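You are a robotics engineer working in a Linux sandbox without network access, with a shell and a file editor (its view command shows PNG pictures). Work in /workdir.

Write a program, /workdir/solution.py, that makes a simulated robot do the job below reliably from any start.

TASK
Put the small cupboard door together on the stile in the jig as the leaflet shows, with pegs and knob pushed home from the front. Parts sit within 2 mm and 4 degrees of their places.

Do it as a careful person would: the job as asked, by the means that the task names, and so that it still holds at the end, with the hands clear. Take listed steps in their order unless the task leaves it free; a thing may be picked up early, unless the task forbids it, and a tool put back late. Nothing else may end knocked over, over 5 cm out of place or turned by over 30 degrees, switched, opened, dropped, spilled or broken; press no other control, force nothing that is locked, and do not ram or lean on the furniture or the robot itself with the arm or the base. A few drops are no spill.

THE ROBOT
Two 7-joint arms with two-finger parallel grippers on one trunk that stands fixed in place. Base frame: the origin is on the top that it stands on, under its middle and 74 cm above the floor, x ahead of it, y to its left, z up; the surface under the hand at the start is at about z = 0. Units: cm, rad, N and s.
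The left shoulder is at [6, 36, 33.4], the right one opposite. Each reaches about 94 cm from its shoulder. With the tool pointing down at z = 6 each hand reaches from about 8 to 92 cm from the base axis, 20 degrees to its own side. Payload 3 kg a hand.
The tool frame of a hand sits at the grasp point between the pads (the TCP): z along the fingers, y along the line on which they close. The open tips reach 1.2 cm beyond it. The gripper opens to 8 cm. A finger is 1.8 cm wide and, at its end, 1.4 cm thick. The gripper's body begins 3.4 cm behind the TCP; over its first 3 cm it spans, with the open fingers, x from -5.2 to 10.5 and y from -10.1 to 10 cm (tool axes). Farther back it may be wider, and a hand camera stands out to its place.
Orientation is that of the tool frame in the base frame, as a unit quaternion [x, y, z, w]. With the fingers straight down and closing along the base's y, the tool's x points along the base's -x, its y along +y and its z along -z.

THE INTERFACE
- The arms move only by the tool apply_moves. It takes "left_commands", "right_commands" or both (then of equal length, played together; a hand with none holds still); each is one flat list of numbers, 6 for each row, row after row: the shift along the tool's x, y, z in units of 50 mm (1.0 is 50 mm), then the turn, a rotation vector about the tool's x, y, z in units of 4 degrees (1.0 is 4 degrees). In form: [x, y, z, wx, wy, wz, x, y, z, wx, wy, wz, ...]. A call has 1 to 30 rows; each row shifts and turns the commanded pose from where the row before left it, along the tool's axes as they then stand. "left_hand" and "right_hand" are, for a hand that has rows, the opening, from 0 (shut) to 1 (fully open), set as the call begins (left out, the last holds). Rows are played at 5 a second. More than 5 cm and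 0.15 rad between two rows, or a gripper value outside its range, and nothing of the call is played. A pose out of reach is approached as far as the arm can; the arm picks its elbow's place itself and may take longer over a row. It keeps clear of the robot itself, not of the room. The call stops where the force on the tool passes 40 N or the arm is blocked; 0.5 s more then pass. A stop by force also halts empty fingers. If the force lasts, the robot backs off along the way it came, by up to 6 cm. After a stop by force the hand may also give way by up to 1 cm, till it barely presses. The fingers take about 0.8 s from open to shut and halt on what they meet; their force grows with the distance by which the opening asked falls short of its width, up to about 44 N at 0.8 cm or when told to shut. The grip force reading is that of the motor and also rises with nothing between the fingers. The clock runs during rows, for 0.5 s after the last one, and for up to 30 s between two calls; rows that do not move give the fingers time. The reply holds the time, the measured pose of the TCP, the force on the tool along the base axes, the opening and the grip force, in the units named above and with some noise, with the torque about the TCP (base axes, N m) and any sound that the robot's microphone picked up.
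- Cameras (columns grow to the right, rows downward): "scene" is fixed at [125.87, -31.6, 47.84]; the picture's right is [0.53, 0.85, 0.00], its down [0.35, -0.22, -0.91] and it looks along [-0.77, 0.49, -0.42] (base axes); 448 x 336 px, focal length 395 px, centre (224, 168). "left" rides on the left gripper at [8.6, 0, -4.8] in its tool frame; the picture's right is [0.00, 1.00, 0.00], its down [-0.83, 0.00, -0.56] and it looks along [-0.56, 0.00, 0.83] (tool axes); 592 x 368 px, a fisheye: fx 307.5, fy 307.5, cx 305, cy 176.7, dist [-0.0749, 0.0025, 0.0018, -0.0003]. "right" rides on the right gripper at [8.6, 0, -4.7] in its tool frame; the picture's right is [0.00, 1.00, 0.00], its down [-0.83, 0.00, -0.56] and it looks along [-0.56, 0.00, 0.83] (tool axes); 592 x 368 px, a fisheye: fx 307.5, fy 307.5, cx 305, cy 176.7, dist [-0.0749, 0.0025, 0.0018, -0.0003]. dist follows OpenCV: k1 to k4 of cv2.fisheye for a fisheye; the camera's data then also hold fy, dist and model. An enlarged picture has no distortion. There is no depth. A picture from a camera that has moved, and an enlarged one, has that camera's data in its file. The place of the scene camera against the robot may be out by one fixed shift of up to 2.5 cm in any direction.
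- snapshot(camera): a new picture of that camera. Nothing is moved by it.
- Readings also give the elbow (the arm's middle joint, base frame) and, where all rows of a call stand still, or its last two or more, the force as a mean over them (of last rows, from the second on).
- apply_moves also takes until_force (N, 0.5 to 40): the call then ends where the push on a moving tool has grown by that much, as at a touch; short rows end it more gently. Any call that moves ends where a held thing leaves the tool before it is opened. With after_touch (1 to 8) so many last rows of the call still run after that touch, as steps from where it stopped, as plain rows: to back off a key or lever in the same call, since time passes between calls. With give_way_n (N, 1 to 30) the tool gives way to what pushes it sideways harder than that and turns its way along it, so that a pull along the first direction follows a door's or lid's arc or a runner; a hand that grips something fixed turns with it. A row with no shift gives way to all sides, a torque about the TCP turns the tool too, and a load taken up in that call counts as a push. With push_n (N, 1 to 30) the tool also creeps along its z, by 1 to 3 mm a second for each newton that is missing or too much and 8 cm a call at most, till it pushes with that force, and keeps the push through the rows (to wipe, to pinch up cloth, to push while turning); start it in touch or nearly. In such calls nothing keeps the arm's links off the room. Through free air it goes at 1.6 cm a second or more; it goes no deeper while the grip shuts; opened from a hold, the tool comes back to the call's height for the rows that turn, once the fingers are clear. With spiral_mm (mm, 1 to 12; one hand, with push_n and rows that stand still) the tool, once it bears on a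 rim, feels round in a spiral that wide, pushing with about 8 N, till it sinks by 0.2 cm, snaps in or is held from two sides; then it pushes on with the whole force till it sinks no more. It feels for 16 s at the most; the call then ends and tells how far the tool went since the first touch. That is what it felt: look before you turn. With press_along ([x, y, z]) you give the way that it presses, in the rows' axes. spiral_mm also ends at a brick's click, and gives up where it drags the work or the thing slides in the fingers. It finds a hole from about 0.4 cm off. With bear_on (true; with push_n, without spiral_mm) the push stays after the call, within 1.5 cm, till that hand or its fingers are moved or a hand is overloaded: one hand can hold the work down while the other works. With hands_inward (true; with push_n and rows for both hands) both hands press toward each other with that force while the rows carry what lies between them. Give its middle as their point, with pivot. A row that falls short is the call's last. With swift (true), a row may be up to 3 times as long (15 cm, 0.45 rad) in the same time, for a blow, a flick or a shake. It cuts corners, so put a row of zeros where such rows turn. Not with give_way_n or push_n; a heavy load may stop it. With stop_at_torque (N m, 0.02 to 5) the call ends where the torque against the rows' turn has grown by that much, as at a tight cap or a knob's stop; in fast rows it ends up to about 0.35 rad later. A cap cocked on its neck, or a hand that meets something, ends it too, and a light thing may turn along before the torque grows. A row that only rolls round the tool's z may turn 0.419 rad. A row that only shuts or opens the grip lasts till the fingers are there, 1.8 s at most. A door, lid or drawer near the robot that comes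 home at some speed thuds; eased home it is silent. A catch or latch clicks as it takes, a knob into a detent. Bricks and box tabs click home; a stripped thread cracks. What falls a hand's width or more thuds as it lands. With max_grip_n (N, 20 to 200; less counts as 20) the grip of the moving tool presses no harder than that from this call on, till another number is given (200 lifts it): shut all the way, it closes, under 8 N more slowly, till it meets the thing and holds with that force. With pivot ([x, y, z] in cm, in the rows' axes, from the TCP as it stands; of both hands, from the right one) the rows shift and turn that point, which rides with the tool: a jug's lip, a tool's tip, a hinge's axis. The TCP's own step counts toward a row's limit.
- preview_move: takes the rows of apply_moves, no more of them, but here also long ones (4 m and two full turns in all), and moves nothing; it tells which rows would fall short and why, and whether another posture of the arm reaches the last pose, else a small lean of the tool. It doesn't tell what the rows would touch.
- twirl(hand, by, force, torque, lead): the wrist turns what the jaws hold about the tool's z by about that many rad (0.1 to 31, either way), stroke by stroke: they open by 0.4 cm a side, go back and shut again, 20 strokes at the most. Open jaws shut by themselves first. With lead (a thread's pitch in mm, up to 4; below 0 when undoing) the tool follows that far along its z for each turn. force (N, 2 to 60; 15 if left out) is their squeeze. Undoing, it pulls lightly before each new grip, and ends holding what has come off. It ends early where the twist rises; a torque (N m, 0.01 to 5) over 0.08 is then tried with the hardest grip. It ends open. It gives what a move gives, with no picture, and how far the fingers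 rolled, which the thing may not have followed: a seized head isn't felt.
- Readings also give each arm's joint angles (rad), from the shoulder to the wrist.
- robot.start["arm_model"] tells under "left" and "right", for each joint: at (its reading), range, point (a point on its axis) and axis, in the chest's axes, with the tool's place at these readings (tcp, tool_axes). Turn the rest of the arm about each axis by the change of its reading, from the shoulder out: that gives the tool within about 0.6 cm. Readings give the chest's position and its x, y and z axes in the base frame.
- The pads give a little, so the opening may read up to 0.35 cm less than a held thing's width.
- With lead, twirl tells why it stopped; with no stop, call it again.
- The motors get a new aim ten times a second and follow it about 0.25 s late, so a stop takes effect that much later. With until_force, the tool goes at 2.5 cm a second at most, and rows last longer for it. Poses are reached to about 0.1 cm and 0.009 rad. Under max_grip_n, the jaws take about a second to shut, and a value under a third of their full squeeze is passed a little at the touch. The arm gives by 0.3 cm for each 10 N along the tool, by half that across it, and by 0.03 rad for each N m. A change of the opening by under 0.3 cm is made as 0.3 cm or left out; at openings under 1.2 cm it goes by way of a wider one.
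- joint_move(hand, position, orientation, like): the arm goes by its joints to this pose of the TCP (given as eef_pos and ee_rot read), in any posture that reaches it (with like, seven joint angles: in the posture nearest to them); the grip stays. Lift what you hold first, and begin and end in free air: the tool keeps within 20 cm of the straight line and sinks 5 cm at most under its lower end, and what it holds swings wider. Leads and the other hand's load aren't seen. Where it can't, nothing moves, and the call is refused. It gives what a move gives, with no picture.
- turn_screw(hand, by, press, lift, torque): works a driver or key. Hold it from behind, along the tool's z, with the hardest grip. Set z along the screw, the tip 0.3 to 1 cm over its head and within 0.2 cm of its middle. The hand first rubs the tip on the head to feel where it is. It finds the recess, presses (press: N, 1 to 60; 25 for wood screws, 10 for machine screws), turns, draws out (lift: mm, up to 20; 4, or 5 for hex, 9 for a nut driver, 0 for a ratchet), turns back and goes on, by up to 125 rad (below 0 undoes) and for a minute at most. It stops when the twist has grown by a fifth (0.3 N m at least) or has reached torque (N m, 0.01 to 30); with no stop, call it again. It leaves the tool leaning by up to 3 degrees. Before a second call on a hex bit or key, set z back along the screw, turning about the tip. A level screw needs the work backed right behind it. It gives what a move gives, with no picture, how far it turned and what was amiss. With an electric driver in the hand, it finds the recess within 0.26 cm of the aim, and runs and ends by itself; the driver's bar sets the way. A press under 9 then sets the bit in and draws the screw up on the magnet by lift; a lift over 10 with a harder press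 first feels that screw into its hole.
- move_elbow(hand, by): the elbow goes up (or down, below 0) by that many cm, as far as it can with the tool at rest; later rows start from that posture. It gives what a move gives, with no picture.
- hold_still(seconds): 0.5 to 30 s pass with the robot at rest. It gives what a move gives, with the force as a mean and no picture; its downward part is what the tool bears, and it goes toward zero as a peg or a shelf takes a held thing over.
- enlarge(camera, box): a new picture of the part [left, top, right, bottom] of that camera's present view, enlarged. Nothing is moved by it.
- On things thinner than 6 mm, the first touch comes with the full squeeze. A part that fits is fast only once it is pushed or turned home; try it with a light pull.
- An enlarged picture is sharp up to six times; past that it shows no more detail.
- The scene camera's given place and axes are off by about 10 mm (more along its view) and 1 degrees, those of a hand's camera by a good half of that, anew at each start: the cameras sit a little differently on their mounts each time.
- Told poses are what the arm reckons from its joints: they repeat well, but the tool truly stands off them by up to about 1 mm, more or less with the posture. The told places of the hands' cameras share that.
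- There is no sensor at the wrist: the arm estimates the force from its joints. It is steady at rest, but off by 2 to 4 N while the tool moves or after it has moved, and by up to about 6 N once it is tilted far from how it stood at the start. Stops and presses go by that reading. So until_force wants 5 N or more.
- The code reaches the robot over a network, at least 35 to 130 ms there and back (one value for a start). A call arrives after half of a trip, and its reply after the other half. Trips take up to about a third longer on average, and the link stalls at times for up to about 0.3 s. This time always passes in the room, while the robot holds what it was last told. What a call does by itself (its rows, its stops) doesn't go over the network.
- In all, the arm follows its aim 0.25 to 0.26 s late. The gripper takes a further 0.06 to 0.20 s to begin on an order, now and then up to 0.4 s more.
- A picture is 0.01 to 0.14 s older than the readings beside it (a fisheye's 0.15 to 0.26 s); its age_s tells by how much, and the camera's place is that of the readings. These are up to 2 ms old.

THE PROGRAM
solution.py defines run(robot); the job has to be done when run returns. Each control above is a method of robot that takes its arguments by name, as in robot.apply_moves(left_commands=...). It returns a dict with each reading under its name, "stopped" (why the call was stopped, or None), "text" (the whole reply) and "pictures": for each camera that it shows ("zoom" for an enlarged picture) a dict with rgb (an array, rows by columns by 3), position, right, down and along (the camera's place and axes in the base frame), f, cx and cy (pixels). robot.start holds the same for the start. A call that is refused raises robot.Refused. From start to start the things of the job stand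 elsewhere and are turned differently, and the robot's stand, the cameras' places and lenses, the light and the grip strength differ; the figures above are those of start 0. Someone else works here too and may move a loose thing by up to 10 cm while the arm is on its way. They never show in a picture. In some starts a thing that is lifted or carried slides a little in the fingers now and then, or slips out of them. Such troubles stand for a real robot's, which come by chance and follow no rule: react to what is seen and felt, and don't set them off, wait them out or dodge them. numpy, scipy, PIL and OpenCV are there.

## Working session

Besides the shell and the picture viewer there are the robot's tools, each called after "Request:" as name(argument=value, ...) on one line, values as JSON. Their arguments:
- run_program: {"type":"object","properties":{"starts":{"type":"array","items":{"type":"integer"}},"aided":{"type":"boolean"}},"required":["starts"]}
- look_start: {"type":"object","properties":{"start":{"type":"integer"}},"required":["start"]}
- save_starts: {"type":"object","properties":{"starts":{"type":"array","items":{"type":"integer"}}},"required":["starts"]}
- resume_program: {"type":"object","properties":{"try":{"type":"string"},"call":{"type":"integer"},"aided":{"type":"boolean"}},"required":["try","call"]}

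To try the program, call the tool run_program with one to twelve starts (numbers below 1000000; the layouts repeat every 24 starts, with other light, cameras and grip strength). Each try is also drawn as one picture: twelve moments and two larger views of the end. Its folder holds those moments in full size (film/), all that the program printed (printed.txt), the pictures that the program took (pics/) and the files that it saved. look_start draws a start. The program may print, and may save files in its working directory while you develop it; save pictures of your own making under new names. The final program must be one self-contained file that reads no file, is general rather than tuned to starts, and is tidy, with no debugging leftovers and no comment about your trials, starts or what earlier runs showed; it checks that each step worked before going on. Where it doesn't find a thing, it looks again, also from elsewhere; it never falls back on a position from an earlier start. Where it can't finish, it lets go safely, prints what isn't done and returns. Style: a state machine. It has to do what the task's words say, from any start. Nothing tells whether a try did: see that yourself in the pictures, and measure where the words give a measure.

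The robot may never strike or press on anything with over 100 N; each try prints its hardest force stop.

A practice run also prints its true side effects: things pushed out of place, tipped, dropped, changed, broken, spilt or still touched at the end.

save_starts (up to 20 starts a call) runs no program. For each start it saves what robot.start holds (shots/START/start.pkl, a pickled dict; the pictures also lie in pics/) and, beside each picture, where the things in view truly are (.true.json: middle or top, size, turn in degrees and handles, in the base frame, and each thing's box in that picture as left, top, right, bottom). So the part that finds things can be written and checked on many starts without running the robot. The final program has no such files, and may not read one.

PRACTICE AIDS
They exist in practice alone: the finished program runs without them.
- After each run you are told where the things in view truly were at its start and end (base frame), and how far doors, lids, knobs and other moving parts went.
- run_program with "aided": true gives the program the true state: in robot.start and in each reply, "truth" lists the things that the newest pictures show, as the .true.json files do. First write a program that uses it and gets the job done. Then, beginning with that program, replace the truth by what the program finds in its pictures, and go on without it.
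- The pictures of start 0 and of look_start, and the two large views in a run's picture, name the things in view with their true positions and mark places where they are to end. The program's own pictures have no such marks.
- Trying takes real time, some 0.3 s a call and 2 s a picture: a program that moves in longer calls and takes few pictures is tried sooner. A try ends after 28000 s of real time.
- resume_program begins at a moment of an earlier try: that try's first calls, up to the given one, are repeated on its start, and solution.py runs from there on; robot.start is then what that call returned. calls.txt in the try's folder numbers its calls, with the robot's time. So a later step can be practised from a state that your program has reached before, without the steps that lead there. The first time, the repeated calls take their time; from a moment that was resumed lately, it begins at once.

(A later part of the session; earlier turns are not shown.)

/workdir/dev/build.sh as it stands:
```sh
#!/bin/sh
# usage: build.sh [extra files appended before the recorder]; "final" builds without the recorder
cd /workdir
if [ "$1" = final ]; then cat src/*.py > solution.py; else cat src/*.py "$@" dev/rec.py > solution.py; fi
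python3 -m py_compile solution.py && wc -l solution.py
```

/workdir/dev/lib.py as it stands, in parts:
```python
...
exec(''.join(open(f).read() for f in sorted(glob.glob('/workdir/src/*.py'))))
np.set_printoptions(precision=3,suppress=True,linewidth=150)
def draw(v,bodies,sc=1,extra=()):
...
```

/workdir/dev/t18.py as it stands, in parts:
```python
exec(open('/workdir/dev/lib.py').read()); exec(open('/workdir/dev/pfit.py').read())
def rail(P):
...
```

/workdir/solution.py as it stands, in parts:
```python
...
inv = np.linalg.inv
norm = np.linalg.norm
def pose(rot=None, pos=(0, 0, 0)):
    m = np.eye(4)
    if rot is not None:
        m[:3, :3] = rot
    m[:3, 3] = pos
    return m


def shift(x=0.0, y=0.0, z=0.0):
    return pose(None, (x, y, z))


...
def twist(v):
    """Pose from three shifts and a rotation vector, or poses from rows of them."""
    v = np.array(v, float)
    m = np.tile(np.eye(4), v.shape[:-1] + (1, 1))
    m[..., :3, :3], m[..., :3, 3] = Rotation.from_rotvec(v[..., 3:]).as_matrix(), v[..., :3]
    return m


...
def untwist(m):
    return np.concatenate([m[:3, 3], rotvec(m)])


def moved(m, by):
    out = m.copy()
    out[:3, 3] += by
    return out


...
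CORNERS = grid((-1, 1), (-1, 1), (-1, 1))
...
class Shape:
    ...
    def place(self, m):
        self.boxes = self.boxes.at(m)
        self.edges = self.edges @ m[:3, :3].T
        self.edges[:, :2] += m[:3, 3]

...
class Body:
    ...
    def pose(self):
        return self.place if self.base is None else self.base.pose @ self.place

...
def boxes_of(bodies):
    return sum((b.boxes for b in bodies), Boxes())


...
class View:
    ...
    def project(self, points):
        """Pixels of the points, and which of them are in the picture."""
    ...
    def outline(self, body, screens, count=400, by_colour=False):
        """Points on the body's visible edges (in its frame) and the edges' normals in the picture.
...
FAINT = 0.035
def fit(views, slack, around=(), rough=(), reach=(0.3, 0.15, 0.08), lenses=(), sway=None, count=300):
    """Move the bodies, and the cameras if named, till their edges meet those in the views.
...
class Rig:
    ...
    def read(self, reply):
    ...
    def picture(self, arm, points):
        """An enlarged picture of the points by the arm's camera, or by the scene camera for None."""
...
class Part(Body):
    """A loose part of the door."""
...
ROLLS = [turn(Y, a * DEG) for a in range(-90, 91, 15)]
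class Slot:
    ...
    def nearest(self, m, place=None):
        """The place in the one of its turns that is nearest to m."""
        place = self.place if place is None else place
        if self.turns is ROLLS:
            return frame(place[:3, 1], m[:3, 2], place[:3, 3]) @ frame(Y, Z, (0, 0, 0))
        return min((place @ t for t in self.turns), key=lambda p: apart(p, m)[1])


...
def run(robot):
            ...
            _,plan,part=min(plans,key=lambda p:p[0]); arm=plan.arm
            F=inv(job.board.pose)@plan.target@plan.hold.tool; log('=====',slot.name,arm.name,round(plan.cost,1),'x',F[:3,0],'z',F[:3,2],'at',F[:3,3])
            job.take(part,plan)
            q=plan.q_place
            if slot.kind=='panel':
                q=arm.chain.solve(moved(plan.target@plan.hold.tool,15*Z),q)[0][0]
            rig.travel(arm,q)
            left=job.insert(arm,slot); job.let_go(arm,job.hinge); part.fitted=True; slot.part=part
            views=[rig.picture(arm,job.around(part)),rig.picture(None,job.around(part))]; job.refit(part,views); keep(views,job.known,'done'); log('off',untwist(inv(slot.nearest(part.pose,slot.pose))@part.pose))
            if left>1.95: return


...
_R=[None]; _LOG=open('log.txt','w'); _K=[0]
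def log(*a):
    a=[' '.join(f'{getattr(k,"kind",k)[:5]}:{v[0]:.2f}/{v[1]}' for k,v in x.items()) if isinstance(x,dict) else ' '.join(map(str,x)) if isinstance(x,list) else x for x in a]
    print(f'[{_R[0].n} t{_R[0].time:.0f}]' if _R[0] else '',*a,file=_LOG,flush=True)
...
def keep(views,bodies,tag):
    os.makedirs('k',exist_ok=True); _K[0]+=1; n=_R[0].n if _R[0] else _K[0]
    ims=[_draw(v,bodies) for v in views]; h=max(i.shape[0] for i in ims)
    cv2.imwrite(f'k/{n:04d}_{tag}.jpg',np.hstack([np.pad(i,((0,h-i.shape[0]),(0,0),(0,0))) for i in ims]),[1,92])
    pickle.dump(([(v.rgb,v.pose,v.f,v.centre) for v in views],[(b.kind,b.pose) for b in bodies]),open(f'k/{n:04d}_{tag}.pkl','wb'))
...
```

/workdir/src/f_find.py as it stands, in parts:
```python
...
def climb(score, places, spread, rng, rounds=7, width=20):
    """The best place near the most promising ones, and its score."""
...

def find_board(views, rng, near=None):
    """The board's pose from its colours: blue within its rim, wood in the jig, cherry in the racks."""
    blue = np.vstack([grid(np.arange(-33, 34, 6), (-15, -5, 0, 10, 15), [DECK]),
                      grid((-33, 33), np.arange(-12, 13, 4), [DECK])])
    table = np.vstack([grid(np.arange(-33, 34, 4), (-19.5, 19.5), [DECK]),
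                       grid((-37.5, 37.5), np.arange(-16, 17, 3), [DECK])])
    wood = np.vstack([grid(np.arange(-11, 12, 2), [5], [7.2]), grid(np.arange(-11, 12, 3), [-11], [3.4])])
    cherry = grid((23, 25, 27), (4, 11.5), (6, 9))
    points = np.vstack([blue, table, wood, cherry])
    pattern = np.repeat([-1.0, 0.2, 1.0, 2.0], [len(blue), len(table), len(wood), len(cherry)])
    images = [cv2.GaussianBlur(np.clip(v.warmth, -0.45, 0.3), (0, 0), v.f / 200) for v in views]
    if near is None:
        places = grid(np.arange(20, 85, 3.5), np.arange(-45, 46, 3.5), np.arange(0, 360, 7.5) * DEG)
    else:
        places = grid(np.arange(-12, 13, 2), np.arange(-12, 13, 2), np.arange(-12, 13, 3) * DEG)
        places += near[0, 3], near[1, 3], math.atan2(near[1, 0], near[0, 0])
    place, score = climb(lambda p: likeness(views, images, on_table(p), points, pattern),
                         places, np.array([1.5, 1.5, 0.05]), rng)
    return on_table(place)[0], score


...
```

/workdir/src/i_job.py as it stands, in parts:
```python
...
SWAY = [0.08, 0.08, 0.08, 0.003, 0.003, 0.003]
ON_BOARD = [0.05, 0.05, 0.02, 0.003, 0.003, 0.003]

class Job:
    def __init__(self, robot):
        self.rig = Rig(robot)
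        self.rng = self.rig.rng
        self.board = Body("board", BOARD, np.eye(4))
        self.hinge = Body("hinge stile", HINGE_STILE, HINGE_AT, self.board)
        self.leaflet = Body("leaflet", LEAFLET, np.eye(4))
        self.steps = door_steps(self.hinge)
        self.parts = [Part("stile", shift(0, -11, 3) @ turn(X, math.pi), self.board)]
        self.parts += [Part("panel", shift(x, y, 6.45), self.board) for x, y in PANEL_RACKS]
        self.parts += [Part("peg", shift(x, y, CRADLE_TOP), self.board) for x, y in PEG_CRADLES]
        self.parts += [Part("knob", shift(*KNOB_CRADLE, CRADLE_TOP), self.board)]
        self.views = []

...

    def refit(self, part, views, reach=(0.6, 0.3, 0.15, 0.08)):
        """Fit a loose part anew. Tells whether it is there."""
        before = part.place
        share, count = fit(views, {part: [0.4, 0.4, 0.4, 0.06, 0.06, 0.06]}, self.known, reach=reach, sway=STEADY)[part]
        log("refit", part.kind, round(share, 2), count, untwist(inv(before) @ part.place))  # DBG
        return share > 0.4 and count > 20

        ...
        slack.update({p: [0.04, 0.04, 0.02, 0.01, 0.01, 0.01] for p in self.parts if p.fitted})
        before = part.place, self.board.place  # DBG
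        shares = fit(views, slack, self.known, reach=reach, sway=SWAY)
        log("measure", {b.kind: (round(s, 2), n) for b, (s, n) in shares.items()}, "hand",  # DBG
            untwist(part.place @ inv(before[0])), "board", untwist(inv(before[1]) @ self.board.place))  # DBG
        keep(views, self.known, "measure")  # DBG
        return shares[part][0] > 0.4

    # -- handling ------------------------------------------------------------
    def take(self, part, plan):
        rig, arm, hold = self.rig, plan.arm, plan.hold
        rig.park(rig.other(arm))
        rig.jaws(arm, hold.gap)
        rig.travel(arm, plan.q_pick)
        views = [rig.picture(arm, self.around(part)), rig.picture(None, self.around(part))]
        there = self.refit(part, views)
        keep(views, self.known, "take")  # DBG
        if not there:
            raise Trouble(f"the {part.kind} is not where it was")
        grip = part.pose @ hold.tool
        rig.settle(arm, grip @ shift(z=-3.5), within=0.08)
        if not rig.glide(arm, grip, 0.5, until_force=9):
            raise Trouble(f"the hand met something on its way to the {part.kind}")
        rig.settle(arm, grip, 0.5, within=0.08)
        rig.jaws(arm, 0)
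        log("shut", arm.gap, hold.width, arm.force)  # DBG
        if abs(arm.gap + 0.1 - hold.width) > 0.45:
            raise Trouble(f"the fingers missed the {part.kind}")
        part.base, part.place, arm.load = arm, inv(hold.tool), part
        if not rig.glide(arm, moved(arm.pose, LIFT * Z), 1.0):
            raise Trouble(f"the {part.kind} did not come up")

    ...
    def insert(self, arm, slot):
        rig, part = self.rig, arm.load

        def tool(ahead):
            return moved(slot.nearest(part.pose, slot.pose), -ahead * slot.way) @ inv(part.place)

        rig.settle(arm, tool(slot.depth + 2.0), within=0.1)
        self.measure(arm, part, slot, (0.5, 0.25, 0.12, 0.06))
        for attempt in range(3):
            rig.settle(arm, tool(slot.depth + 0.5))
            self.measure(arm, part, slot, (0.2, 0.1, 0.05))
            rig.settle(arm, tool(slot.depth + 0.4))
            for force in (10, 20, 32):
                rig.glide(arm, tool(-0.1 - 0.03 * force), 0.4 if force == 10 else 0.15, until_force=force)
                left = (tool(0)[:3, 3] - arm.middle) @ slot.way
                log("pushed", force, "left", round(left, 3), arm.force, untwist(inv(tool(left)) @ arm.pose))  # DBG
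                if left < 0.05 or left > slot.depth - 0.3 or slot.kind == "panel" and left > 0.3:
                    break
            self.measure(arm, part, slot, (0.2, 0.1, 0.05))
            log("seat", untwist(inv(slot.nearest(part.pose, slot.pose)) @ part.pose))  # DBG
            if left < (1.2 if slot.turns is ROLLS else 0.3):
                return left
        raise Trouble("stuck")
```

View /workdir/dev/m.png

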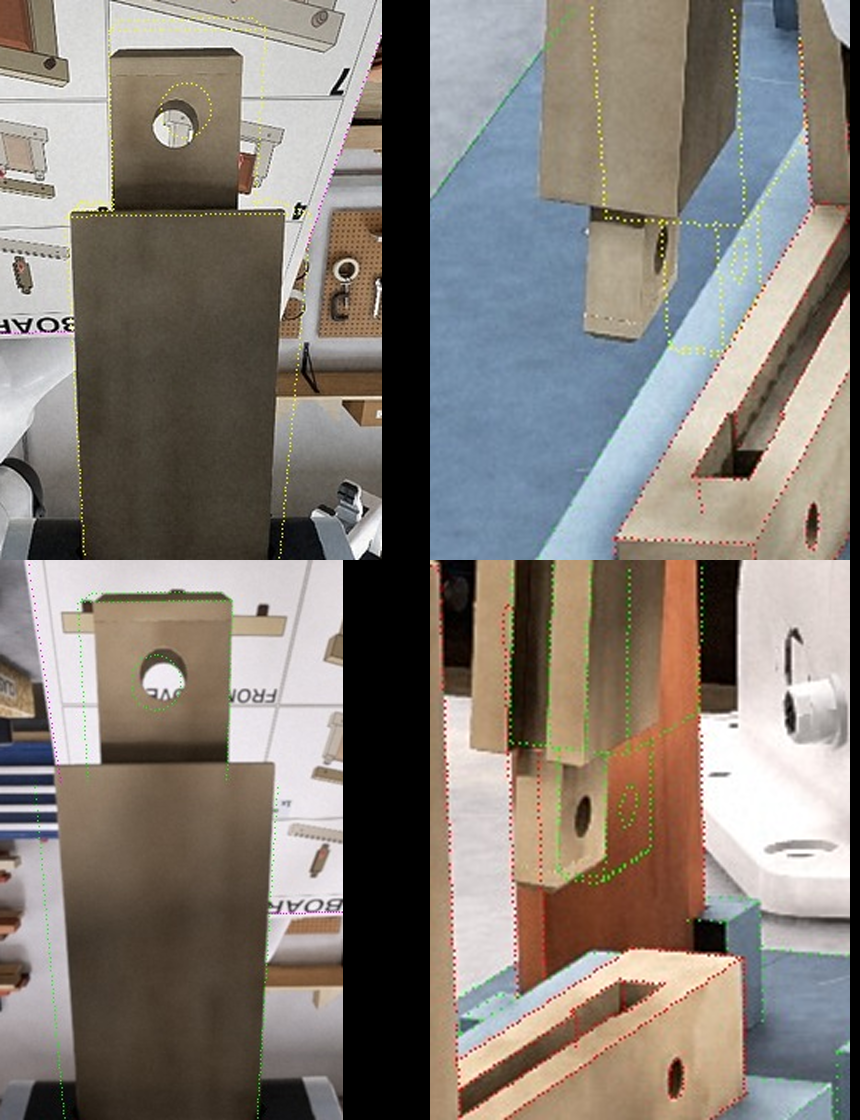

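```bash
cd /workdir; python3 - <<'E'
s=open('src/f_find.py').read()
a=s.index("def find_board")
s=s[:a]+'''def edge_maps(view, reach):
    """For four directions, how near each pixel is to an edge across that direction (0 to 1)."""
    right, down = (cv2.Sobel(view.layers, cv2.CV_32F, k, 1 - k, scale=0.25) for k in (1, 0))
    maps = []
    for angle in np.arange(4) * math.pi / 4:
        across = norm(math.cos(angle) * right + math.sin(angle) * down, axis=2)
        aslant = norm(math.cos(angle) * down - math.sin(angle) * right, axis=2)
        edge = (across > FAINT + 0.015) & (across > 1.3 * aslant)
        maps.append(np.exp(-cv2.distanceTransform((~edge).astype(np.uint8), cv2.DIST_L2, 3) / reach))
    return np.array(maps)


def seek(views, body, pivot, spread, slack, around, rng):
    """Search round the body's pose, so far in the pivot's frame, and fit it where its edges match best.

    Returns the share of its edge points that lie on an edge.
    """
    start, screens, probes = body.pose, boxes_of(set(around) | {body}), []
    for view in views:
        points, normals = view.outline(body, screens, 80)
        if len(points) > 10:
            directions = np.round(np.arctan2(normals[:, 1], normals[:, 0]) / (math.pi / 4)).astype(int) % 4
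            probes.append((view, points, directions, edge_maps(view, 0.15 * view.f / norm(body.middle - view.eye))))

    def score(steps):
        poses, total = pivot @ twist(steps) @ inv(pivot) @ start, np.zeros(len(steps))
        for view, points, directions, maps in probes:
            pixels, seen = view.project(points @ poses[:, :3, :3].transpose(0, 2, 1) + poses[:, None, :3, 3])
            column, row = (np.where(seen[..., None], pixels, 0) + 0.5).astype(int).transpose(2, 0, 1)
            total += np.where(seen, maps[directions, row, column], 0.35).mean(axis=1)
        return total

    trials = []
    for wide in (0, 0.4, 1, 1):
        step = np.zeros(6)
        if wide:
            step, _ = climb(score, wide * rng.uniform(-1, 1, (2500, 6)) * spread, 0.1 * np.array(spread), rng, 5)
        body.pose = pivot @ twist(step) @ inv(pivot) @ start
        share, count = fit(views, {body: (pivot, slack)}, around, reach=(0.3, 0.15, 0.08), count=150)[body]
        trials.append((share * min(1, count / 40), body.pose))
        if trials[-1][0] > 0.82:
            break
    share, body.pose = max(trials, key=lambda trial: trial[0])
    log("seek", body.kind, [round(t[0], 2) for t in trials], untwist(inv(pivot) @ body.pose @ inv(start) @ pivot))  # DBG
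    return share


'''+s[a:]
open('src/f_find.py','w').write(s)
s=open('src/i_job.py').read()
a=s.index("    def refit("); b=s.index("    # -- handling")
s=s[:a]+'''    def refit(self, part, views):
        """Fit a loose part anew. Tells whether it is there."""
        near = {b: None for b in (self.hinge,)}
        near[self.board] = [0.1, 0.1, 0.02, 0.001, 0.001, 0.003]
        share = seek(views, part, shift(*part.middle), [1.2, 1.2, 0.2, 0.03, 0.03, 0.15],
                     [0.3, 0.3, 0.2, 0.04, 0.04, 0.06], self.known, self.rng)
        return share > 0.6

    def fit_door(self, views, focus, reach, extra=None):
        """Fit board and door, and the extra bodies with their slack, as they stand round the focus."""
        slack = {self.board: (focus, [0.15, 0.15, 0.15, 0.004, 0.004, 0.004]), self.hinge: ON_BOARD}
        for slot in self.slots:
            if slot.part and slot.turns is not ROLLS:
                slot.part.place = slot.nearest(slot.part.place)
                slack[slot.part] = (self.hinge.pose @ shift(slot.place[0, 3]), [0.03, 0.03, 0.02, 0.012, 0.012, 0.012])
        return fit(views, {**slack, **(extra or {})}, self.known, reach=reach, sway=SWAY)

    def measure(self, arm, slot):
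        """Fit the held part and the door together, from the hand's camera and the scene camera."""
        part, mouth = arm.load, slot.nearest(arm.load.pose, slot.pose)
        half = {"rail": (3, 2, 3), "panel": (5.5, 2, 4), "stile": (13, 2, 4)}.get(part.kind, (2, 2.5, 2))
        lead = {"rail": 6.9, "panel": 5.05, "stile": 1.6}.get(part.kind, 0)
        points = np.vstack([m[:3, 3] + lead * slot.way + CORNERS * half @ self.hinge.pose[:3, :3].T
                            for m in (part.pose, moved(mouth, -slot.depth * slot.way))])
        views = [self.rig.picture(arm, points), self.rig.picture(None, points)]
        before = part.place, self.board.place  # DBG
        self.fit_door(views, mouth, (0.4, 0.2, 0.1))
        part.place = twist(untwist(part.place @ arm.grip) * [1, 0, 1, 0, 1, 0]) @ inv(arm.grip)
        seek(views, part, arm.pose, [1.3, 0.1, 1.3, 0, 0.4, 0], IN_HAND, self.known, self.rng)
        shares = self.fit_door(views, mouth, (0.12, 0.08, 0.05), {part: (arm.pose, IN_HAND)})
        log("measure", {b: shares[b] for b in (part, self.hinge)}, "hand",  # DBG
            untwist(part.place @ arm.grip), "board", untwist(inv(before[1]) @ self.board.place)[:3])  # DBG
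        keep(views, self.known, "measure")  # DBG
        return shares[part][0] > 0.4

'''+s[b:]
s=s.replace("ON_BOARD = [","IN_HAND = [0.3, 0.05, 0.3, 0.01, 0.06, 0.01]\nON_BOARD = [")
s=s.replace("part.base, part.place, arm.load = arm, inv(hold.tool), part","part.base, part.place, arm.load, arm.grip = arm, inv(hold.tool), part, hold.tool")
s=s.replace("self.measure(arm, part, slot, (0.5, 0.25, 0.12, 0.06))","self.measure(arm, slot)").replace("self.measure(arm, part, slot, (0.2, 0.1, 0.05))","self.measure(arm, slot)")
s=s.replace("        self.parts = [Part(\"stile\"","        self.slots = [slot for step in self.steps for slot in step]\n        self.parts = [Part(\"stile\"")
s=s.replace("""            self.measure(arm, slot)
            log("seat", untwist(inv(slot.nearest(part.pose, slot.pose)) @ part.pose))  # DBG
""","")
open('src/i_job.py','w').write(s)
s=open('dev/x_1.py').read()
s=s.replace("job.refit(part,views); keep(views,job.known,'done'); log('off',","log(job.fit_door(views,part.pose,(.3,.15,.08),{part:[.2,.2,.2,.04,.04,.04]})); keep(views,job.known,'done'); log('off',")
open('dev/x_1.py','w').write(s)
open('dev/replay.py','w').write('''# replay.py run_dir [upto]: runs the built solution.py against a recording, tolerant of differing move counts; log in /tmp/rp/<name>/log.txt
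import sys,os
d=os.path.abspath(sys.argv[1]); upto=int(sys.argv[2]) if len(sys.argv)>2 else 10**9
w='/tmp/rp/'+os.path.basename(d); os.system(f'rm -rf {w}'); os.makedirs(w); os.chdir(w)
L={}; exec(open('/workdir/dev/lib.py').read(),L)
class End(BaseException): pass
class RP:
    class Refused(Exception): pass
    def __init__(s):
        s.it=L['records'](d); s.start=next(s.it)[2]; s.n=0; s.head=None; s.last=s.start
    def peek(s):
        if s.head is None:
            s.head=next(s.it,None); s.n+=1
            if s.head is None or s.n>upto: raise End()
        return s.head
    def __getattr__(s,name):
        def call(**kw):
            while True:
                n,k,r=s.peek()
                if n=='enlarge' and name!='enlarge': return {**s.last,'stopped':None}
                s.head=None
                if n!='enlarge' and not isinstance(r,str): s.last=r
                if n==name:
                    if isinstance(r,str): raise s.Refused(r)
                    G['_R'][0].n=s.n; return r
        return call
G={'__name__':'sol'}; exec(open('/workdir/solution.py').read(),G)
try: G['run'](RP())
except End: print('end of recording')
''')
s=open('dev/lib.py').read()
if 'def log(' not in s: s=s.replace("np.set_printoptions","def log(*a): print(*a)\ndef keep(*a): pass\nnp.set_printoptions",1); open('dev/lib.py','w').write(s)
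E
dev/build.sh dev/x_1.py; export OMP_NUM_THREADS=1; (python3 dev/replay.py runs/014_start19 118 & python3 dev/replay.py runs/014_start23 143; wait); for s in 19 23; do grep -A40 lead /tmp/rp/014_start$s/log.txt | cut -c1-200; done
```

```text
1849 solution.py
TROUBLE the right arm was stopped on its way: None
real 13 cpu 13
TROUBLE the left arm was stopped on its way: None
real 14 cpu 15
```

```bash
cd /workdir; ls; ls src dev; wc -l src/*; cat dev/build.sh; cat dev/rec.py
```

```text
__pycache__
dev
pics
runs
shots
solution.py
src
start0
dev:
build.sh
cache.pkl
k.py
lib.py
m.png
m2.png
mini.py
mont.py
pfit.py
pics.py
rec.py
replay.py
s0.png
show.py
t1.py
t10.py
t11.py
t12.py
t13.py
t14.py
t15.py
t16.py
t17.py
t18.py
t2.py
t3.py
t4.py
t5.py
t6.py
t7.py
t8.py
t9.py
truth.py
x_1.py
x_drag.py
x_survey.py

src:
a_geom.py
b_shapes.py
c_models.py
d_vision.py
e_robot.py
f_find.py
g_grips.py
h_door.py
i_job.py
  154 src/a_geom.py
  207 src/b_shapes.py
  123 src/c_models.py
  215 src/d_vision.py
  288 src/e_robot.py
  239 src/f_find.py
  236 src/g_grips.py
   91 src/h_door.py
  207 src/i_job.py
 1760 total
#!/bin/sh
# usage: build.sh [extra files appended before the recorder]; "final" builds without the recorder
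cd /workdir
if [ "$1" = final ]; then cat src/*.py > solution.py; else cat src/*.py "$@" dev/rec.py > solution.py; fi
python3 -m py_compile solution.py && wc -l solution.py


import pickle, time as _time, os
np.set_printoptions(precision=3, suppress=True, linewidth=200)
_R=[None]; _LOG=open('log.txt','w'); _K=[0]
def log(*a):
    a=[' '.join(f'{getattr(k,"kind",k)[:5]}:{v[0]:.2f}/{v[1]}' for k,v in x.items()) if isinstance(x,dict) else ' '.join(map(str,x)) if isinstance(x,list) else x for x in a]
    print(f'[{_R[0].n} t{_R[0].time:.0f}]' if _R[0] else '',*a,file=_LOG,flush=True)
def _draw(v,bodies):
    im=v.rgb[...,::-1].copy(); scr=boxes_of(bodies)
    for k,b in enumerate(bodies):
        pts,n=v.outline(b,scr,500)
        if len(pts):
            for p in v.project(carry(b.pose,pts))[0]: im[int(p[1]+.5),int(p[0]+.5)]=[(0,255,0),(0,0,255),(255,0,255),(0,255,255)][k%4]
    return im
def keep(views,bodies,tag):
    os.makedirs('k',exist_ok=True); _K[0]+=1; n=_R[0].n if _R[0] else _K[0]
    ims=[_draw(v,bodies) for v in views]; h=max(i.shape[0] for i in ims)
    cv2.imwrite(f'k/{n:04d}_{tag}.jpg',np.hstack([np.pad(i,((0,h-i.shape[0]),(0,0),(0,0))) for i in ims]),[1,92])
    pickle.dump(([(v.rgb,v.pose,v.f,v.centre) for v in views],[(b.kind,b.pose) for b in bodies]),open(f'k/{n:04d}_{tag}.pkl','wb'))
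def _pack(r):
    r=dict(r); r['pictures']={c:{**p,'rgb':cv2.imencode('.png',p['rgb'])[1].tobytes()} for c,p in r.get('pictures',{}).items()}
    return r
class Rec:
    def __init__(s,robot):
        s.r=robot; s.start=robot.start; s.Refused=robot.Refused; s.f=open('rec.pkl','wb'); pickle.dump(('start',{},_pack(robot.start)),s.f); s.n=0; s.truth=robot.start.get('truth'); s.time=0; _R[0]=s
    def __getattr__(s,name):
        def call(**kw):
            s.n+=1
            try: r=getattr(s.r,name)(**kw)
            except s.Refused as e:
                log('   [refused]',name,e); pickle.dump((name,kw,str(e)),s.f); s.f.flush(); raise
            pickle.dump((name,kw,_pack(r)),s.f); s.f.flush()
            s.time=r.get('time',s.time)
            if r.get('truth'): s.truth=r['truth']
            if r['stopped'] and 'as was asked' not in r['stopped']: log(f'   [{name} stopped]',r['stopped'][:85])
            for k in r:
                if 'sound' in k or 'hear' in k or 'microphone' in k: log('   [sound]',k,r[k])
            return r
        return call
_run=run
def run(robot):
    t=_time.time()
    try: _run(Rec(robot))
    except Trouble as e: log('TROUBLE',e); print('TROUBLE',e)
    finally: print('real',round(_time.time()-t),'cpu',round(_time.process_time()))
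```

```bash
cd /workdir; cat src/a_*.py src/b_*.py src/c_*.py
```

```text
import collections
import functools
import itertools
import math

import cv2
import numpy as np
from scipy import ndimage
from scipy.sparse.csgraph import dijkstra
from scipy.spatial.transform import Rotation

# ----------------------------------------------------------------------------
# Geometry helpers (cm, rad; poses are 4 x 4 matrices)
# ----------------------------------------------------------------------------
X, Y, Z = np.eye(3)
DEG = math.pi / 180
inv = np.linalg.inv
norm = np.linalg.norm


def pose(rot=None, pos=(0, 0, 0)):
    m = np.eye(4)
    if rot is not None:
        m[:3, :3] = rot
    m[:3, 3] = pos
    return m


def shift(x=0.0, y=0.0, z=0.0):
    return pose(None, (x, y, z))


def turn(axis, angle):
    return pose(Rotation.from_rotvec(np.asarray(axis, float) * angle).as_matrix())


def twist(v):
    """Pose from three shifts and a rotation vector, or poses from rows of them."""
    v = np.array(v, float)
    m = np.tile(np.eye(4), v.shape[:-1] + (1, 1))
    m[..., :3, :3], m[..., :3, 3] = Rotation.from_rotvec(v[..., 3:]).as_matrix(), v[..., :3]
    return m


def rotvec(m):
    return Rotation.from_matrix(m[..., :3, :3]).as_rotvec()


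def untwist(m):
    return np.concatenate([m[:3, 3], rotvec(m)])


def moved(m, by):
    out = m.copy()
    out[:3, 3] += by
    return out


def carry(m, points):
    return np.asarray(points, float) @ m[:3, :3].T + m[:3, 3]


def unit(v):
    v = np.asarray(v, float)
    return v / np.maximum(norm(v, axis=-1, keepdims=True), 1e-12)


def grid(*axes):
    return np.array(list(itertools.product(*axes)), float)


CORNERS = grid((-1, 1), (-1, 1), (-1, 1))


def frame(z, y, pos):
    """Pose with the given z axis and a y axis as near to y as may be."""
    z = unit(z)
    y = unit(y - z * np.dot(y, z))
    return pose(np.column_stack([np.cross(y, z), y, z]), pos)


def apart(a, b):
    d = untwist(inv(a) @ b)
    return norm(d[:3]), norm(d[3:])


def between(a, b, s):
    rot = a[:3, :3] @ Rotation.from_rotvec(s * rotvec(inv(a) @ b)).as_matrix()
    return pose(rot, a[:3, 3] + s * (b[:3, 3] - a[:3, 3]))


class Chain:
    """Kinematics of one arm, for many postures at once."""

    def __init__(self, model, chest):
        self.at = np.array(model["at"])
        self.low, self.high = np.array(model["range"]).T
        self.points = carry(chest, model["point"])
        self.axes = unit(np.array(model["axis"]) @ chest[:3, :3].T)
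        rot = Rotation.from_matrix(np.array(model["tool_axes"]).T).as_matrix()
        self.tool = chest @ pose(rot, model["tcp"])
        self.skew = np.array([np.cross(np.eye(3), a) for a in self.axes])

    def links(self, q):
        """How each link has moved from the model's posture: (n, 7, 4, 4)."""
        d = np.atleast_2d(q) - self.at
        out = np.zeros((len(d), 7, 4, 4))
        out[:, :, 3, 3] = 1
        rot = (np.eye(3) + np.sin(d)[..., None, None] * self.skew
               + (1 - np.cos(d))[..., None, None] * (self.skew @ self.skew))
        out[:, :, :3, :3] = rot
        out[:, :, :3, 3] = self.points - np.einsum("njab,jb->nja", rot, self.points)
        for j in range(1, 7):
            out[:, j] = out[:, j - 1] @ out[:, j]
        return out

    def forward(self, q):
        return self.links(q)[:, 6] @ self.tool

    def jacobian(self, q):
        links = self.links(q)
        tool = links[:, 6] @ self.tool
        axes = np.einsum("njab,jb->nja", links[..., :3, :3], self.axes)
        points = np.einsum("njab,jb->nja", links[..., :3, :3], self.points) + links[..., :3, 3]
        slide = np.cross(axes, tool[:, None, :3, 3] - points) / 30
        return tool, np.concatenate([slide, axes], axis=2).transpose(0, 2, 1)

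    def solve(self, goals, seeds, steps=40, centre=0.0):
        """Postures for the goals from the seeds, and which of them arrived."""
        q = np.array(seeds, float).reshape(-1, 7)
        goals = np.broadcast_to(goals, (len(q), 4, 4))
        low, high = self.low + 0.04, self.high - 0.04
        for step in range(steps + 1):
            tool, jac = self.jacobian(q)
            err = np.concatenate([(goals[:, :3, 3] - tool[:, :3, 3]) / 30,
                                  rotvec(goals[:, :3, :3] @ tool[:, :3, :3].transpose(0, 2, 1))], axis=1)
            size = norm(err, axis=1)
            if step == steps or (size.max() < 2e-4 and not centre):
                break
            free = np.clip(np.minimum(q - low, high - q) / 0.15, 0.05, 1)
            weighted = jac * free[:, None, :]
            square = weighted @ jac.transpose(0, 2, 1) + (1e-4 + 0.05 * size ** 2)[:, None, None] * np.eye(6)
            wish = np.zeros_like(q)
            if centre and step < steps - 6:
                wish = centre * (np.exp((self.low - q) / 0.35) - np.exp((q - self.high) / 0.35))
                err = err - np.einsum("nab,nb->na", jac, wish)
            dq = wish + np.einsum("nab,na->nb", weighted, np.linalg.solve(square, err[..., None])[..., 0])
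            dq *= np.minimum(1, 0.6 / np.maximum(np.abs(dq).max(axis=1), 1e-9))[:, None]
            q = np.clip(q + dq, low, high)
        return q, size < 2e-3

    def room(self, q):
        """Distance of the nearest joint from its limit."""
        return np.minimum(q - self.low, self.high - q).min(axis=-1)


# ----------------------------------------------------------------------------
# Shapes: boxes (for hiding and for clearance) and edges (for fitting)
# ----------------------------------------------------------------------------
class Boxes:
    """A set of oriented boxes."""

    def __init__(self, poses=(), halves=()):
        self.poses = np.array(poses, float).reshape(-1, 4, 4)
        self.halves = np.array(halves, float).reshape(-1, 3)

    @staticmethod
    def span(x, y, z):
        low, high = np.sort(np.array([x, y, z], float), axis=1).T
        return Boxes([shift(*(low + high) / 2)], [(high - low) / 2])

    def __add__(self, other):
        return Boxes(np.concatenate([self.poses, other.poses]), np.concatenate([self.halves, other.halves]))

    def __len__(self):
        return len(self.halves)

    def at(self, m):
        return Boxes(m @ self.poses, self.halves)

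    def grown(self, by):
        return Boxes(self.poses, np.maximum(self.halves + by, 0.01))

    def only(self, which):
        return Boxes(self.poses[which], self.halves[which])

    def local(self, points):
        """The points in each box's frame: (boxes, points, 3)."""
        return (points[None] - self.poses[:, None, :3, 3]) @ self.poses[:, :3, :3]

    def distances(self, points):
        """Signed distance of each point from each box: (boxes, points)."""
        d = np.abs(self.local(points)) - self.halves[:, None]
        return norm(np.maximum(d, 0), axis=2) + np.minimum(d.max(axis=2), 0)

    def hide(self, eye, points):
        """Which of the points lie behind a box, seen from the eye."""
        hidden = np.zeros(len(points), bool)
        for m, half in zip(self.poses, self.halves):
            start = (eye - m[:3, 3]) @ m[:3, :3]
            way = (points - eye) @ m[:3, :3]
            way[np.abs(way) < 1e-9] = 1e-9
            middle, width = -start / way, half / np.abs(way)
            enter, leave = (middle - width).max(axis=1), (middle + width).min(axis=1)
            hidden |= (enter < leave) & (enter < 1) & (leave > 0)
        return hidden

    def gaps(self, places, others):
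        """For each place of this set, a lower bound of its distance from the other boxes."""
        mine = places[:, None] @ self.poses[None]
        best = np.full(len(places), 5.0)
        if not len(others) or not len(self) or not len(places):
            return best
        near = others.distances(mine[..., :3, 3].reshape(-1, 3)).reshape(len(others), len(places), -1)
        o, n, k = np.nonzero(near - norm(self.halves, axis=1) < 3)
        back = others.poses[o, :3, :3].transpose(0, 2, 1)
        rot = back @ mine[n, k, :3, :3]
        t = np.einsum("nab,nb->na", back, mine[n, k, :3, 3] - others.poses[o, :3, 3])
        a, b, size = others.halves[o], self.halves[k], np.abs(rot)
        gap = np.maximum((np.abs(t) - a - np.einsum("nab,nb->na", size, b)).max(axis=1),
                         (np.abs(np.einsum("nab,na->nb", rot, t)) - b
                          - np.einsum("nab,na->nb", size, a)).max(axis=1))
        for i, j in itertools.product(range(3), range(3)):
            i1, i2, j1, j2 = (i + 1) % 3, (i + 2) % 3, (j + 1) % 3, (j + 2) % 3
            length = np.hypot(rot[:, i1, j], rot[:, i2, j])
            across = (np.abs(t[:, i2] * rot[:, i1, j] - t[:, i1] * rot[:, i2, j])
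                      - a[:, i1] * size[:, i2, j] - a[:, i2] * size[:, i1, j]
                      - b[:, j1] * size[:, i, j2] - b[:, j2] * size[:, i, j1])
            gap = np.where(length > 0.05, np.maximum(gap, across / np.maximum(length, 0.05)), gap)
        np.minimum.at(best, n, gap)
        return best


class Shape:
    """The boxes that fill a thing, and its edges.

    An edge is its two ends, the normals of its two faces and, where the thing stands out
    by its colour, the way toward the warmer side.
    """

    def __init__(self):
        self.boxes = Boxes()
        self.edges = np.zeros((0, 5, 3))
        self.smooth = np.zeros(0, bool)

    def edge(self, a, b, one, two, smooth=False, warm=(0, 0, 0)):
        self.edges = np.concatenate([self.edges, [[a, b, unit(one), unit(two), unit(warm)]]])
        self.smooth = np.append(self.smooth, smooth)

    def place(self, m):
        self.boxes = self.boxes.at(m)
        self.edges = self.edges @ m[:3, :3].T
        self.edges[:, :2] += m[:3, 3]

    def block(self, x, y, z, skip=None, tone=0):
        """A box with its twelve edges, less those round the face whose normal is skip."""
        box = Boxes.span(x, y, z)
        self.boxes += box
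        middle, half = box.poses[0, :3, 3], box.halves[0]
        for k, s, t in itertools.product(range(3), (-1, 1), (-1, 1)):
            along, one, two = np.eye(3)[k], s * np.eye(3)[(k + 1) % 3], t * np.eye(3)[(k + 2) % 3]
            if skip is None or max(one @ skip, two @ skip) < 0.5:
                self.edge(middle + (one + two - along) * half, middle + (one + two + along) * half,
                          one, two, warm=-tone * (one + two))

    def mark(self, corners, normal):
        """The closed outline of an opening in a face."""
        for a, b in zip(corners, np.roll(corners, -1, axis=0)):
            self.edge(a, b, normal, normal)

    def hole(self, middle, normal, radius):
        one = unit(np.cross(normal, X))
        angles = np.arange(20)[:, None] * math.pi / 10
        ring = np.cos(angles) * one + np.sin(angles) * np.cross(normal, one)
        self.mark(np.array(middle) + 1.008 * radius * ring, normal)

    def loft(self, rings, smooth=False, ends=(True, True), tone=0):
        """The skin over rings of corners that follow one another along an axis."""
        rings = np.array(rings, float)
        axis = unit(rings[-1].mean(axis=0) - rings[0].mean(axis=0))
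        after = np.roll(rings, -1, axis=1)
        faces = unit(np.cross(after[:-1] - rings[:-1], rings[1:] - rings[:-1]))
        outward = rings[0, 0] + after[0, 0] + rings[1, 0] + after[1, 0] - 2 * (rings[0] + rings[1]).mean(axis=0)
        faces *= np.sign(faces[0, 0] @ outward)
        count = rings.shape[1]
        for r, k in itertools.product(range(len(rings)), range(count)):
            first, last = r == 0, r == len(rings) - 1
            if not last:
                one, two = faces[r, k - 1], faces[r, k]
                self.edge(rings[r, k], rings[r + 1, k], one, two, smooth, -tone * (one + two))
            if (ends[0] or not first) and (ends[1] or not last):
                one, two = -axis if first else faces[r - 1, k], axis if last else faces[r, k]
                self.edge(rings[r, k], after[r, k], one, two, warm=-tone * (one + two))

    @functools.lru_cache
    def probes(self, depth, count):
        """Points that lie so deep under the skin (outside, if below 0), the most spread out first."""
        rng = np.random.default_rng(0)
        corners = np.concatenate([carry(m, CORNERS * h) for m, h in zip(self.boxes.poses, self.boxes.halves)])
        cloud = rng.uniform(corners.min(axis=0) - 1, corners.max(axis=0) + 1, (30000, 3))
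        cloud = cloud[np.abs(self.boxes.distances(cloud).min(axis=0) + depth) < 0.06]
        far, chosen = norm(cloud - cloud.mean(axis=0), axis=1) + 100, []
        for _ in range(count):
            chosen.append(cloud[far.argmax()])
            far = np.minimum(far, norm(cloud - chosen[-1], axis=1))
        return np.array(chosen)

    def turned(self, profile):
        """A lathe-turned thing along y, from pairs of y and radius."""
        angles = np.arange(36) * math.pi / 18
        self.loft([np.column_stack([r * np.cos(angles), np.full(36, y), r * np.sin(angles)])
                   for y, r in profile], smooth=True, tone=1)
        for (y0, r0), (y1, r1) in zip(profile, profile[1:]):
            if abs(y1 - y0) > 0.1:
                r = min(r0, r1)
                for k in range(4):
                    slab = Boxes.span((-0.92 * r, 0.92 * r), (y0, y1), (-0.38 * r, 0.38 * r))
                    self.boxes += slab.at(turn(Y, k * math.pi / 4))


def oblong(x, y, z):
    return np.array([[x[0], y[0], z], [x[1], y[0], z], [x[1], y[1], z], [x[0], y[1], z]], float)


def both(half, middle=0.0):
    return middle - half, middle + half


class Body:
    """A shape at a pose in the base frame, or riding on another body."""

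    def __init__(self, kind, shape, place, base=None):
        self.kind, self.shape, self.base, self.place = kind, shape, base, place

    @property
    def pose(self):
        return self.place if self.base is None else self.base.pose @ self.place

    @pose.setter
    def pose(self, m):
        self.place = m if self.base is None else inv(self.base.pose) @ m

    def ride(self, base):
        m = self.pose
        self.base = base
        self.pose = m

    def lineage(self):
        return [self] + (self.base.lineage() if self.base else [])

    @property
    def boxes(self):
        return self.shape.boxes.at(self.pose)

    @property
    def middle(self):
        return self.pose[:3, 3]


def boxes_of(bodies):
    return sum((b.boxes for b in bodies), Boxes())


# ----------------------------------------------------------------------------
# The things of the job. Board frame: x along the stiles, y from the door's
# front to its back, z up from the table.
# ----------------------------------------------------------------------------
DECK = 1.4                                   # top of the board
HINGE_AT = shift(0, 5, 6)                    # the hinge stile in the board frame
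JOINTS = (-10.0, 0.0, 10.0)                  # mortises along a stile
SOCKETS = [(-25.0, y) for y in (-10.0, -1.0, 8.0)]
SOCKET_TOP = 4.0
PANEL_RACKS = [(25.0, 4.0), (25.0, 11.5)]
PEG_CRADLES = [(x, -11.5) for x in (18.5, 23.0, 27.5, 32.0)]
KNOB_CRADLE = (25.0, -4.5)
CRADLE_TOP = 3.2
SHANK = 1.9                                  # length of a peg's or the knob's shank
GROOVE = 0.32                                # half the width of a groove
HOLE = 0.3                                   # from a stile's middle to its holes
LEAFLET_SLOPE = shift(0, 0, 0.15) @ turn(X, 60.5 * DEG)


def stile_shape(holes, foot=-1.6):
    """Mortises and groove toward +z."""
    s = Shape()
    s.block(both(13), both(1), (foot, 1.6), tone=1)
    s.boxes = (Boxes.span(both(13), both(1), (foot, 1.0)) + Boxes.span(both(13), (-1, -0.42), (foot, 1.6))
               + Boxes.span(both(13), (0.42, 1), (foot, 1.6)))
    side = [(-11.04, 0.42), (-8.96, 0.42), (-8.96, GROOVE), (-1.04, GROOVE), (-1.04, 0.42)]
    side += [(-x, y) for x, y in side[::-1]]
    s.mark([(x, y, 1.6) for x, y in side] + [(x, -y, 1.6) for x, y in side[::-1]], Z)
    for face in (-1, 1):
        for x in (-11.04, -8.96, -1.04, 1.04, 8.96, 11.04):
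            s.edge((x, face * GROOVE, 1.6), (x, face * GROOVE, 1.0), -face * Y, -face * Y)
        for x in holes:
            s.hole((x, face, HOLE), face * Y, 0.33)
    return s


def rail_shape(grooves=()):
    """Length along z, width along x, with grooves on the named sides."""
    s = Shape()
    s.block(both(1.6), both(1), both(4.5), tone=1)
    for end in (-1, 1):
        s.boxes += Boxes.span(both(1), both(0.4), (4.4 * end, 6.8 * end))
        s.loft([oblong(both(1), both(0.4), 4.5 * end), oblong(both(1), both(0.4), 6.75 * end),
                oblong(both(0.85), both(0.25), 6.9 * end)], ends=(False, True), tone=1)
        for face in (-1, 1):
            s.hole((0, 0.4 * face, (6.1 - HOLE) * end), face * Y, 0.335)
    for side, y in itertools.product(grooves, both(GROOVE)):
        s.edge((1.6 * side, y, -4.5), (1.6 * side, y, 4.5), side * X, side * X)
        for end in (-1, 1):
            s.edge((1.6 * side, y, 4.5 * end), (side, y, 4.5 * end), end * Z, end * Z)
    return s


def panel_shape():
    """Height along z, width along x, a raised field on both faces."""
    s = Shape()
    s.block(both(3.92), both(0.29), both(5.05), tone=1)
    s.boxes += Boxes.span(both(2.3), both(0.65), both(3.4))
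    return s


def pin_shape(head):
    """The shank along +y from the shoulder at the origin."""
    s = Shape()
    s.turned(head + [(0, 0.31), (SHANK - 0.2, 0.31), (SHANK, 0.17)])
    return s


def board_shape():
    s = Shape()
    s.boxes += Boxes.span(both(35), both(17), (0, DECK))
    for a, b in zip(oblong(both(35), both(17), DECK), np.roll(oblong(both(35), both(17), DECK), -1, axis=0)):
        s.edge(a, b, Z, Z, warm=np.cross(b - a, Z))
    s.block(both(14), (2.8, 7.2), (DECK, 5.2), skip=-Z)
    s.block(both(14), (6.03, 7.2), (5.2, 7.2), skip=-Z)
    for x, y in SOCKETS:
        s.block(both(2.4, x), both(1.6, y), (DECK, SOCKET_TOP), skip=-Z)
        s.mark(oblong(both(1.05, x), both(0.44, y), SOCKET_TOP), Z)
    for (x, y), side in itertools.product(PANEL_RACKS, (-1, 1)):
        s.block((x + 3.03 * side, x + 4.83 * side), both(1.1, y), (DECK, 3.9), skip=-Z)
    for (x, y), side in itertools.product(PEG_CRADLES + [KNOB_CRADLE], (-1, 1)):
        s.block((x + 0.33 * side, x + 0.8 * side), (y + 0.4, y + 1.7), (DECK, CRADLE_TOP), skip=-Z)
    for x, y in PEG_CRADLES:
        s.boxes += Boxes.span(both(0.25, x), (y - 0.9, y - 0.3), (DECK, 2.55))
    s.boxes += Boxes.span(both(0.25, KNOB_CRADLE[0]), both(0.3, KNOB_CRADLE[1] - 1.65), (DECK, 2.1))
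    return s


def leaflet_shape():
    """The sheet rises from its front edge, at the origin, toward +y."""
    s = Shape()
    s.mark(oblong(both(21), (0, 29.7), 0), Z)
    s.boxes += Boxes.span(both(21), (0, 30.3), (-0.5, 0))
    s.place(LEAFLET_SLOPE)
    for y in (3, 7, 11, 15):
        s.boxes += Boxes.span(both(21), (y, 19.3), (0, 1.7 * y))
    return s


BOARD, LEAFLET = board_shape(), leaflet_shape()
HINGE_STILE, KNOB_STILE = stile_shape(JOINTS[::2], foot=-0.8), stile_shape(JOINTS)
RAIL, END_RAIL, MIDDLE_RAIL, PANEL = rail_shape(), rail_shape([1]), rail_shape([-1, 1]), panel_shape()
PEG = pin_shape([(-1.2, 0.44), (-0.92, 0.65), (0, 0.65)])
KNOB = pin_shape([(-2.4, 0.6), (-2.0, 1.1), (-1.3, 1.1), (-0.7, 0.55), (-0.2, 0.8), (0, 0.8)])

# The hand in its tool frame: body, flange, wrist knob, counter box, camera and its stalk.
HAND = (Boxes.span(both(2.1), (-10.2, 10.2), (-11, -3.4)) + Boxes.span(both(3.1), both(6), (-11.5, -7))
        + Boxes.span(both(4.2), both(4.2), (-17, -11.3)) + Boxes.span((-5.2, -2), both(1.8), (-8.5, -4.5))
        + Boxes.span((0, 9), both(2.4), (-16, -11.5)).at(turn(Z, 225 * DEG))
        + Boxes.span(both(1.6), both(1.6), both(1.4)).at(shift(9.6, 0, -7) @ turn(Y, -34 * DEG))
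        + Boxes.span((2, 9), both(0.6), (-10, -7)))
CAMERA_MOUNT = frame(np.array([-0.562, 0, 0.827]), np.array([-0.827, 0, -0.562]), (8.6, 0, -4.75))


def fingers(gap):
    boxes = Boxes()
    for side in (-1, 1):
        boxes += Boxes.span(both(0.9), (side * gap / 2, side * (gap / 2 + 1.4)), (-1.0, 1.2))
        boxes += Boxes.span(both(1.0), (side * (gap / 2 + 0.6), side * (gap / 2 + 2.0)), (-1.9, -0.9))
        boxes += Boxes.span(both(1.1), (side * (gap / 2 + 1.1), side * (gap / 2 + 2.65)), (-3.5, -1.9))
    return boxes
```

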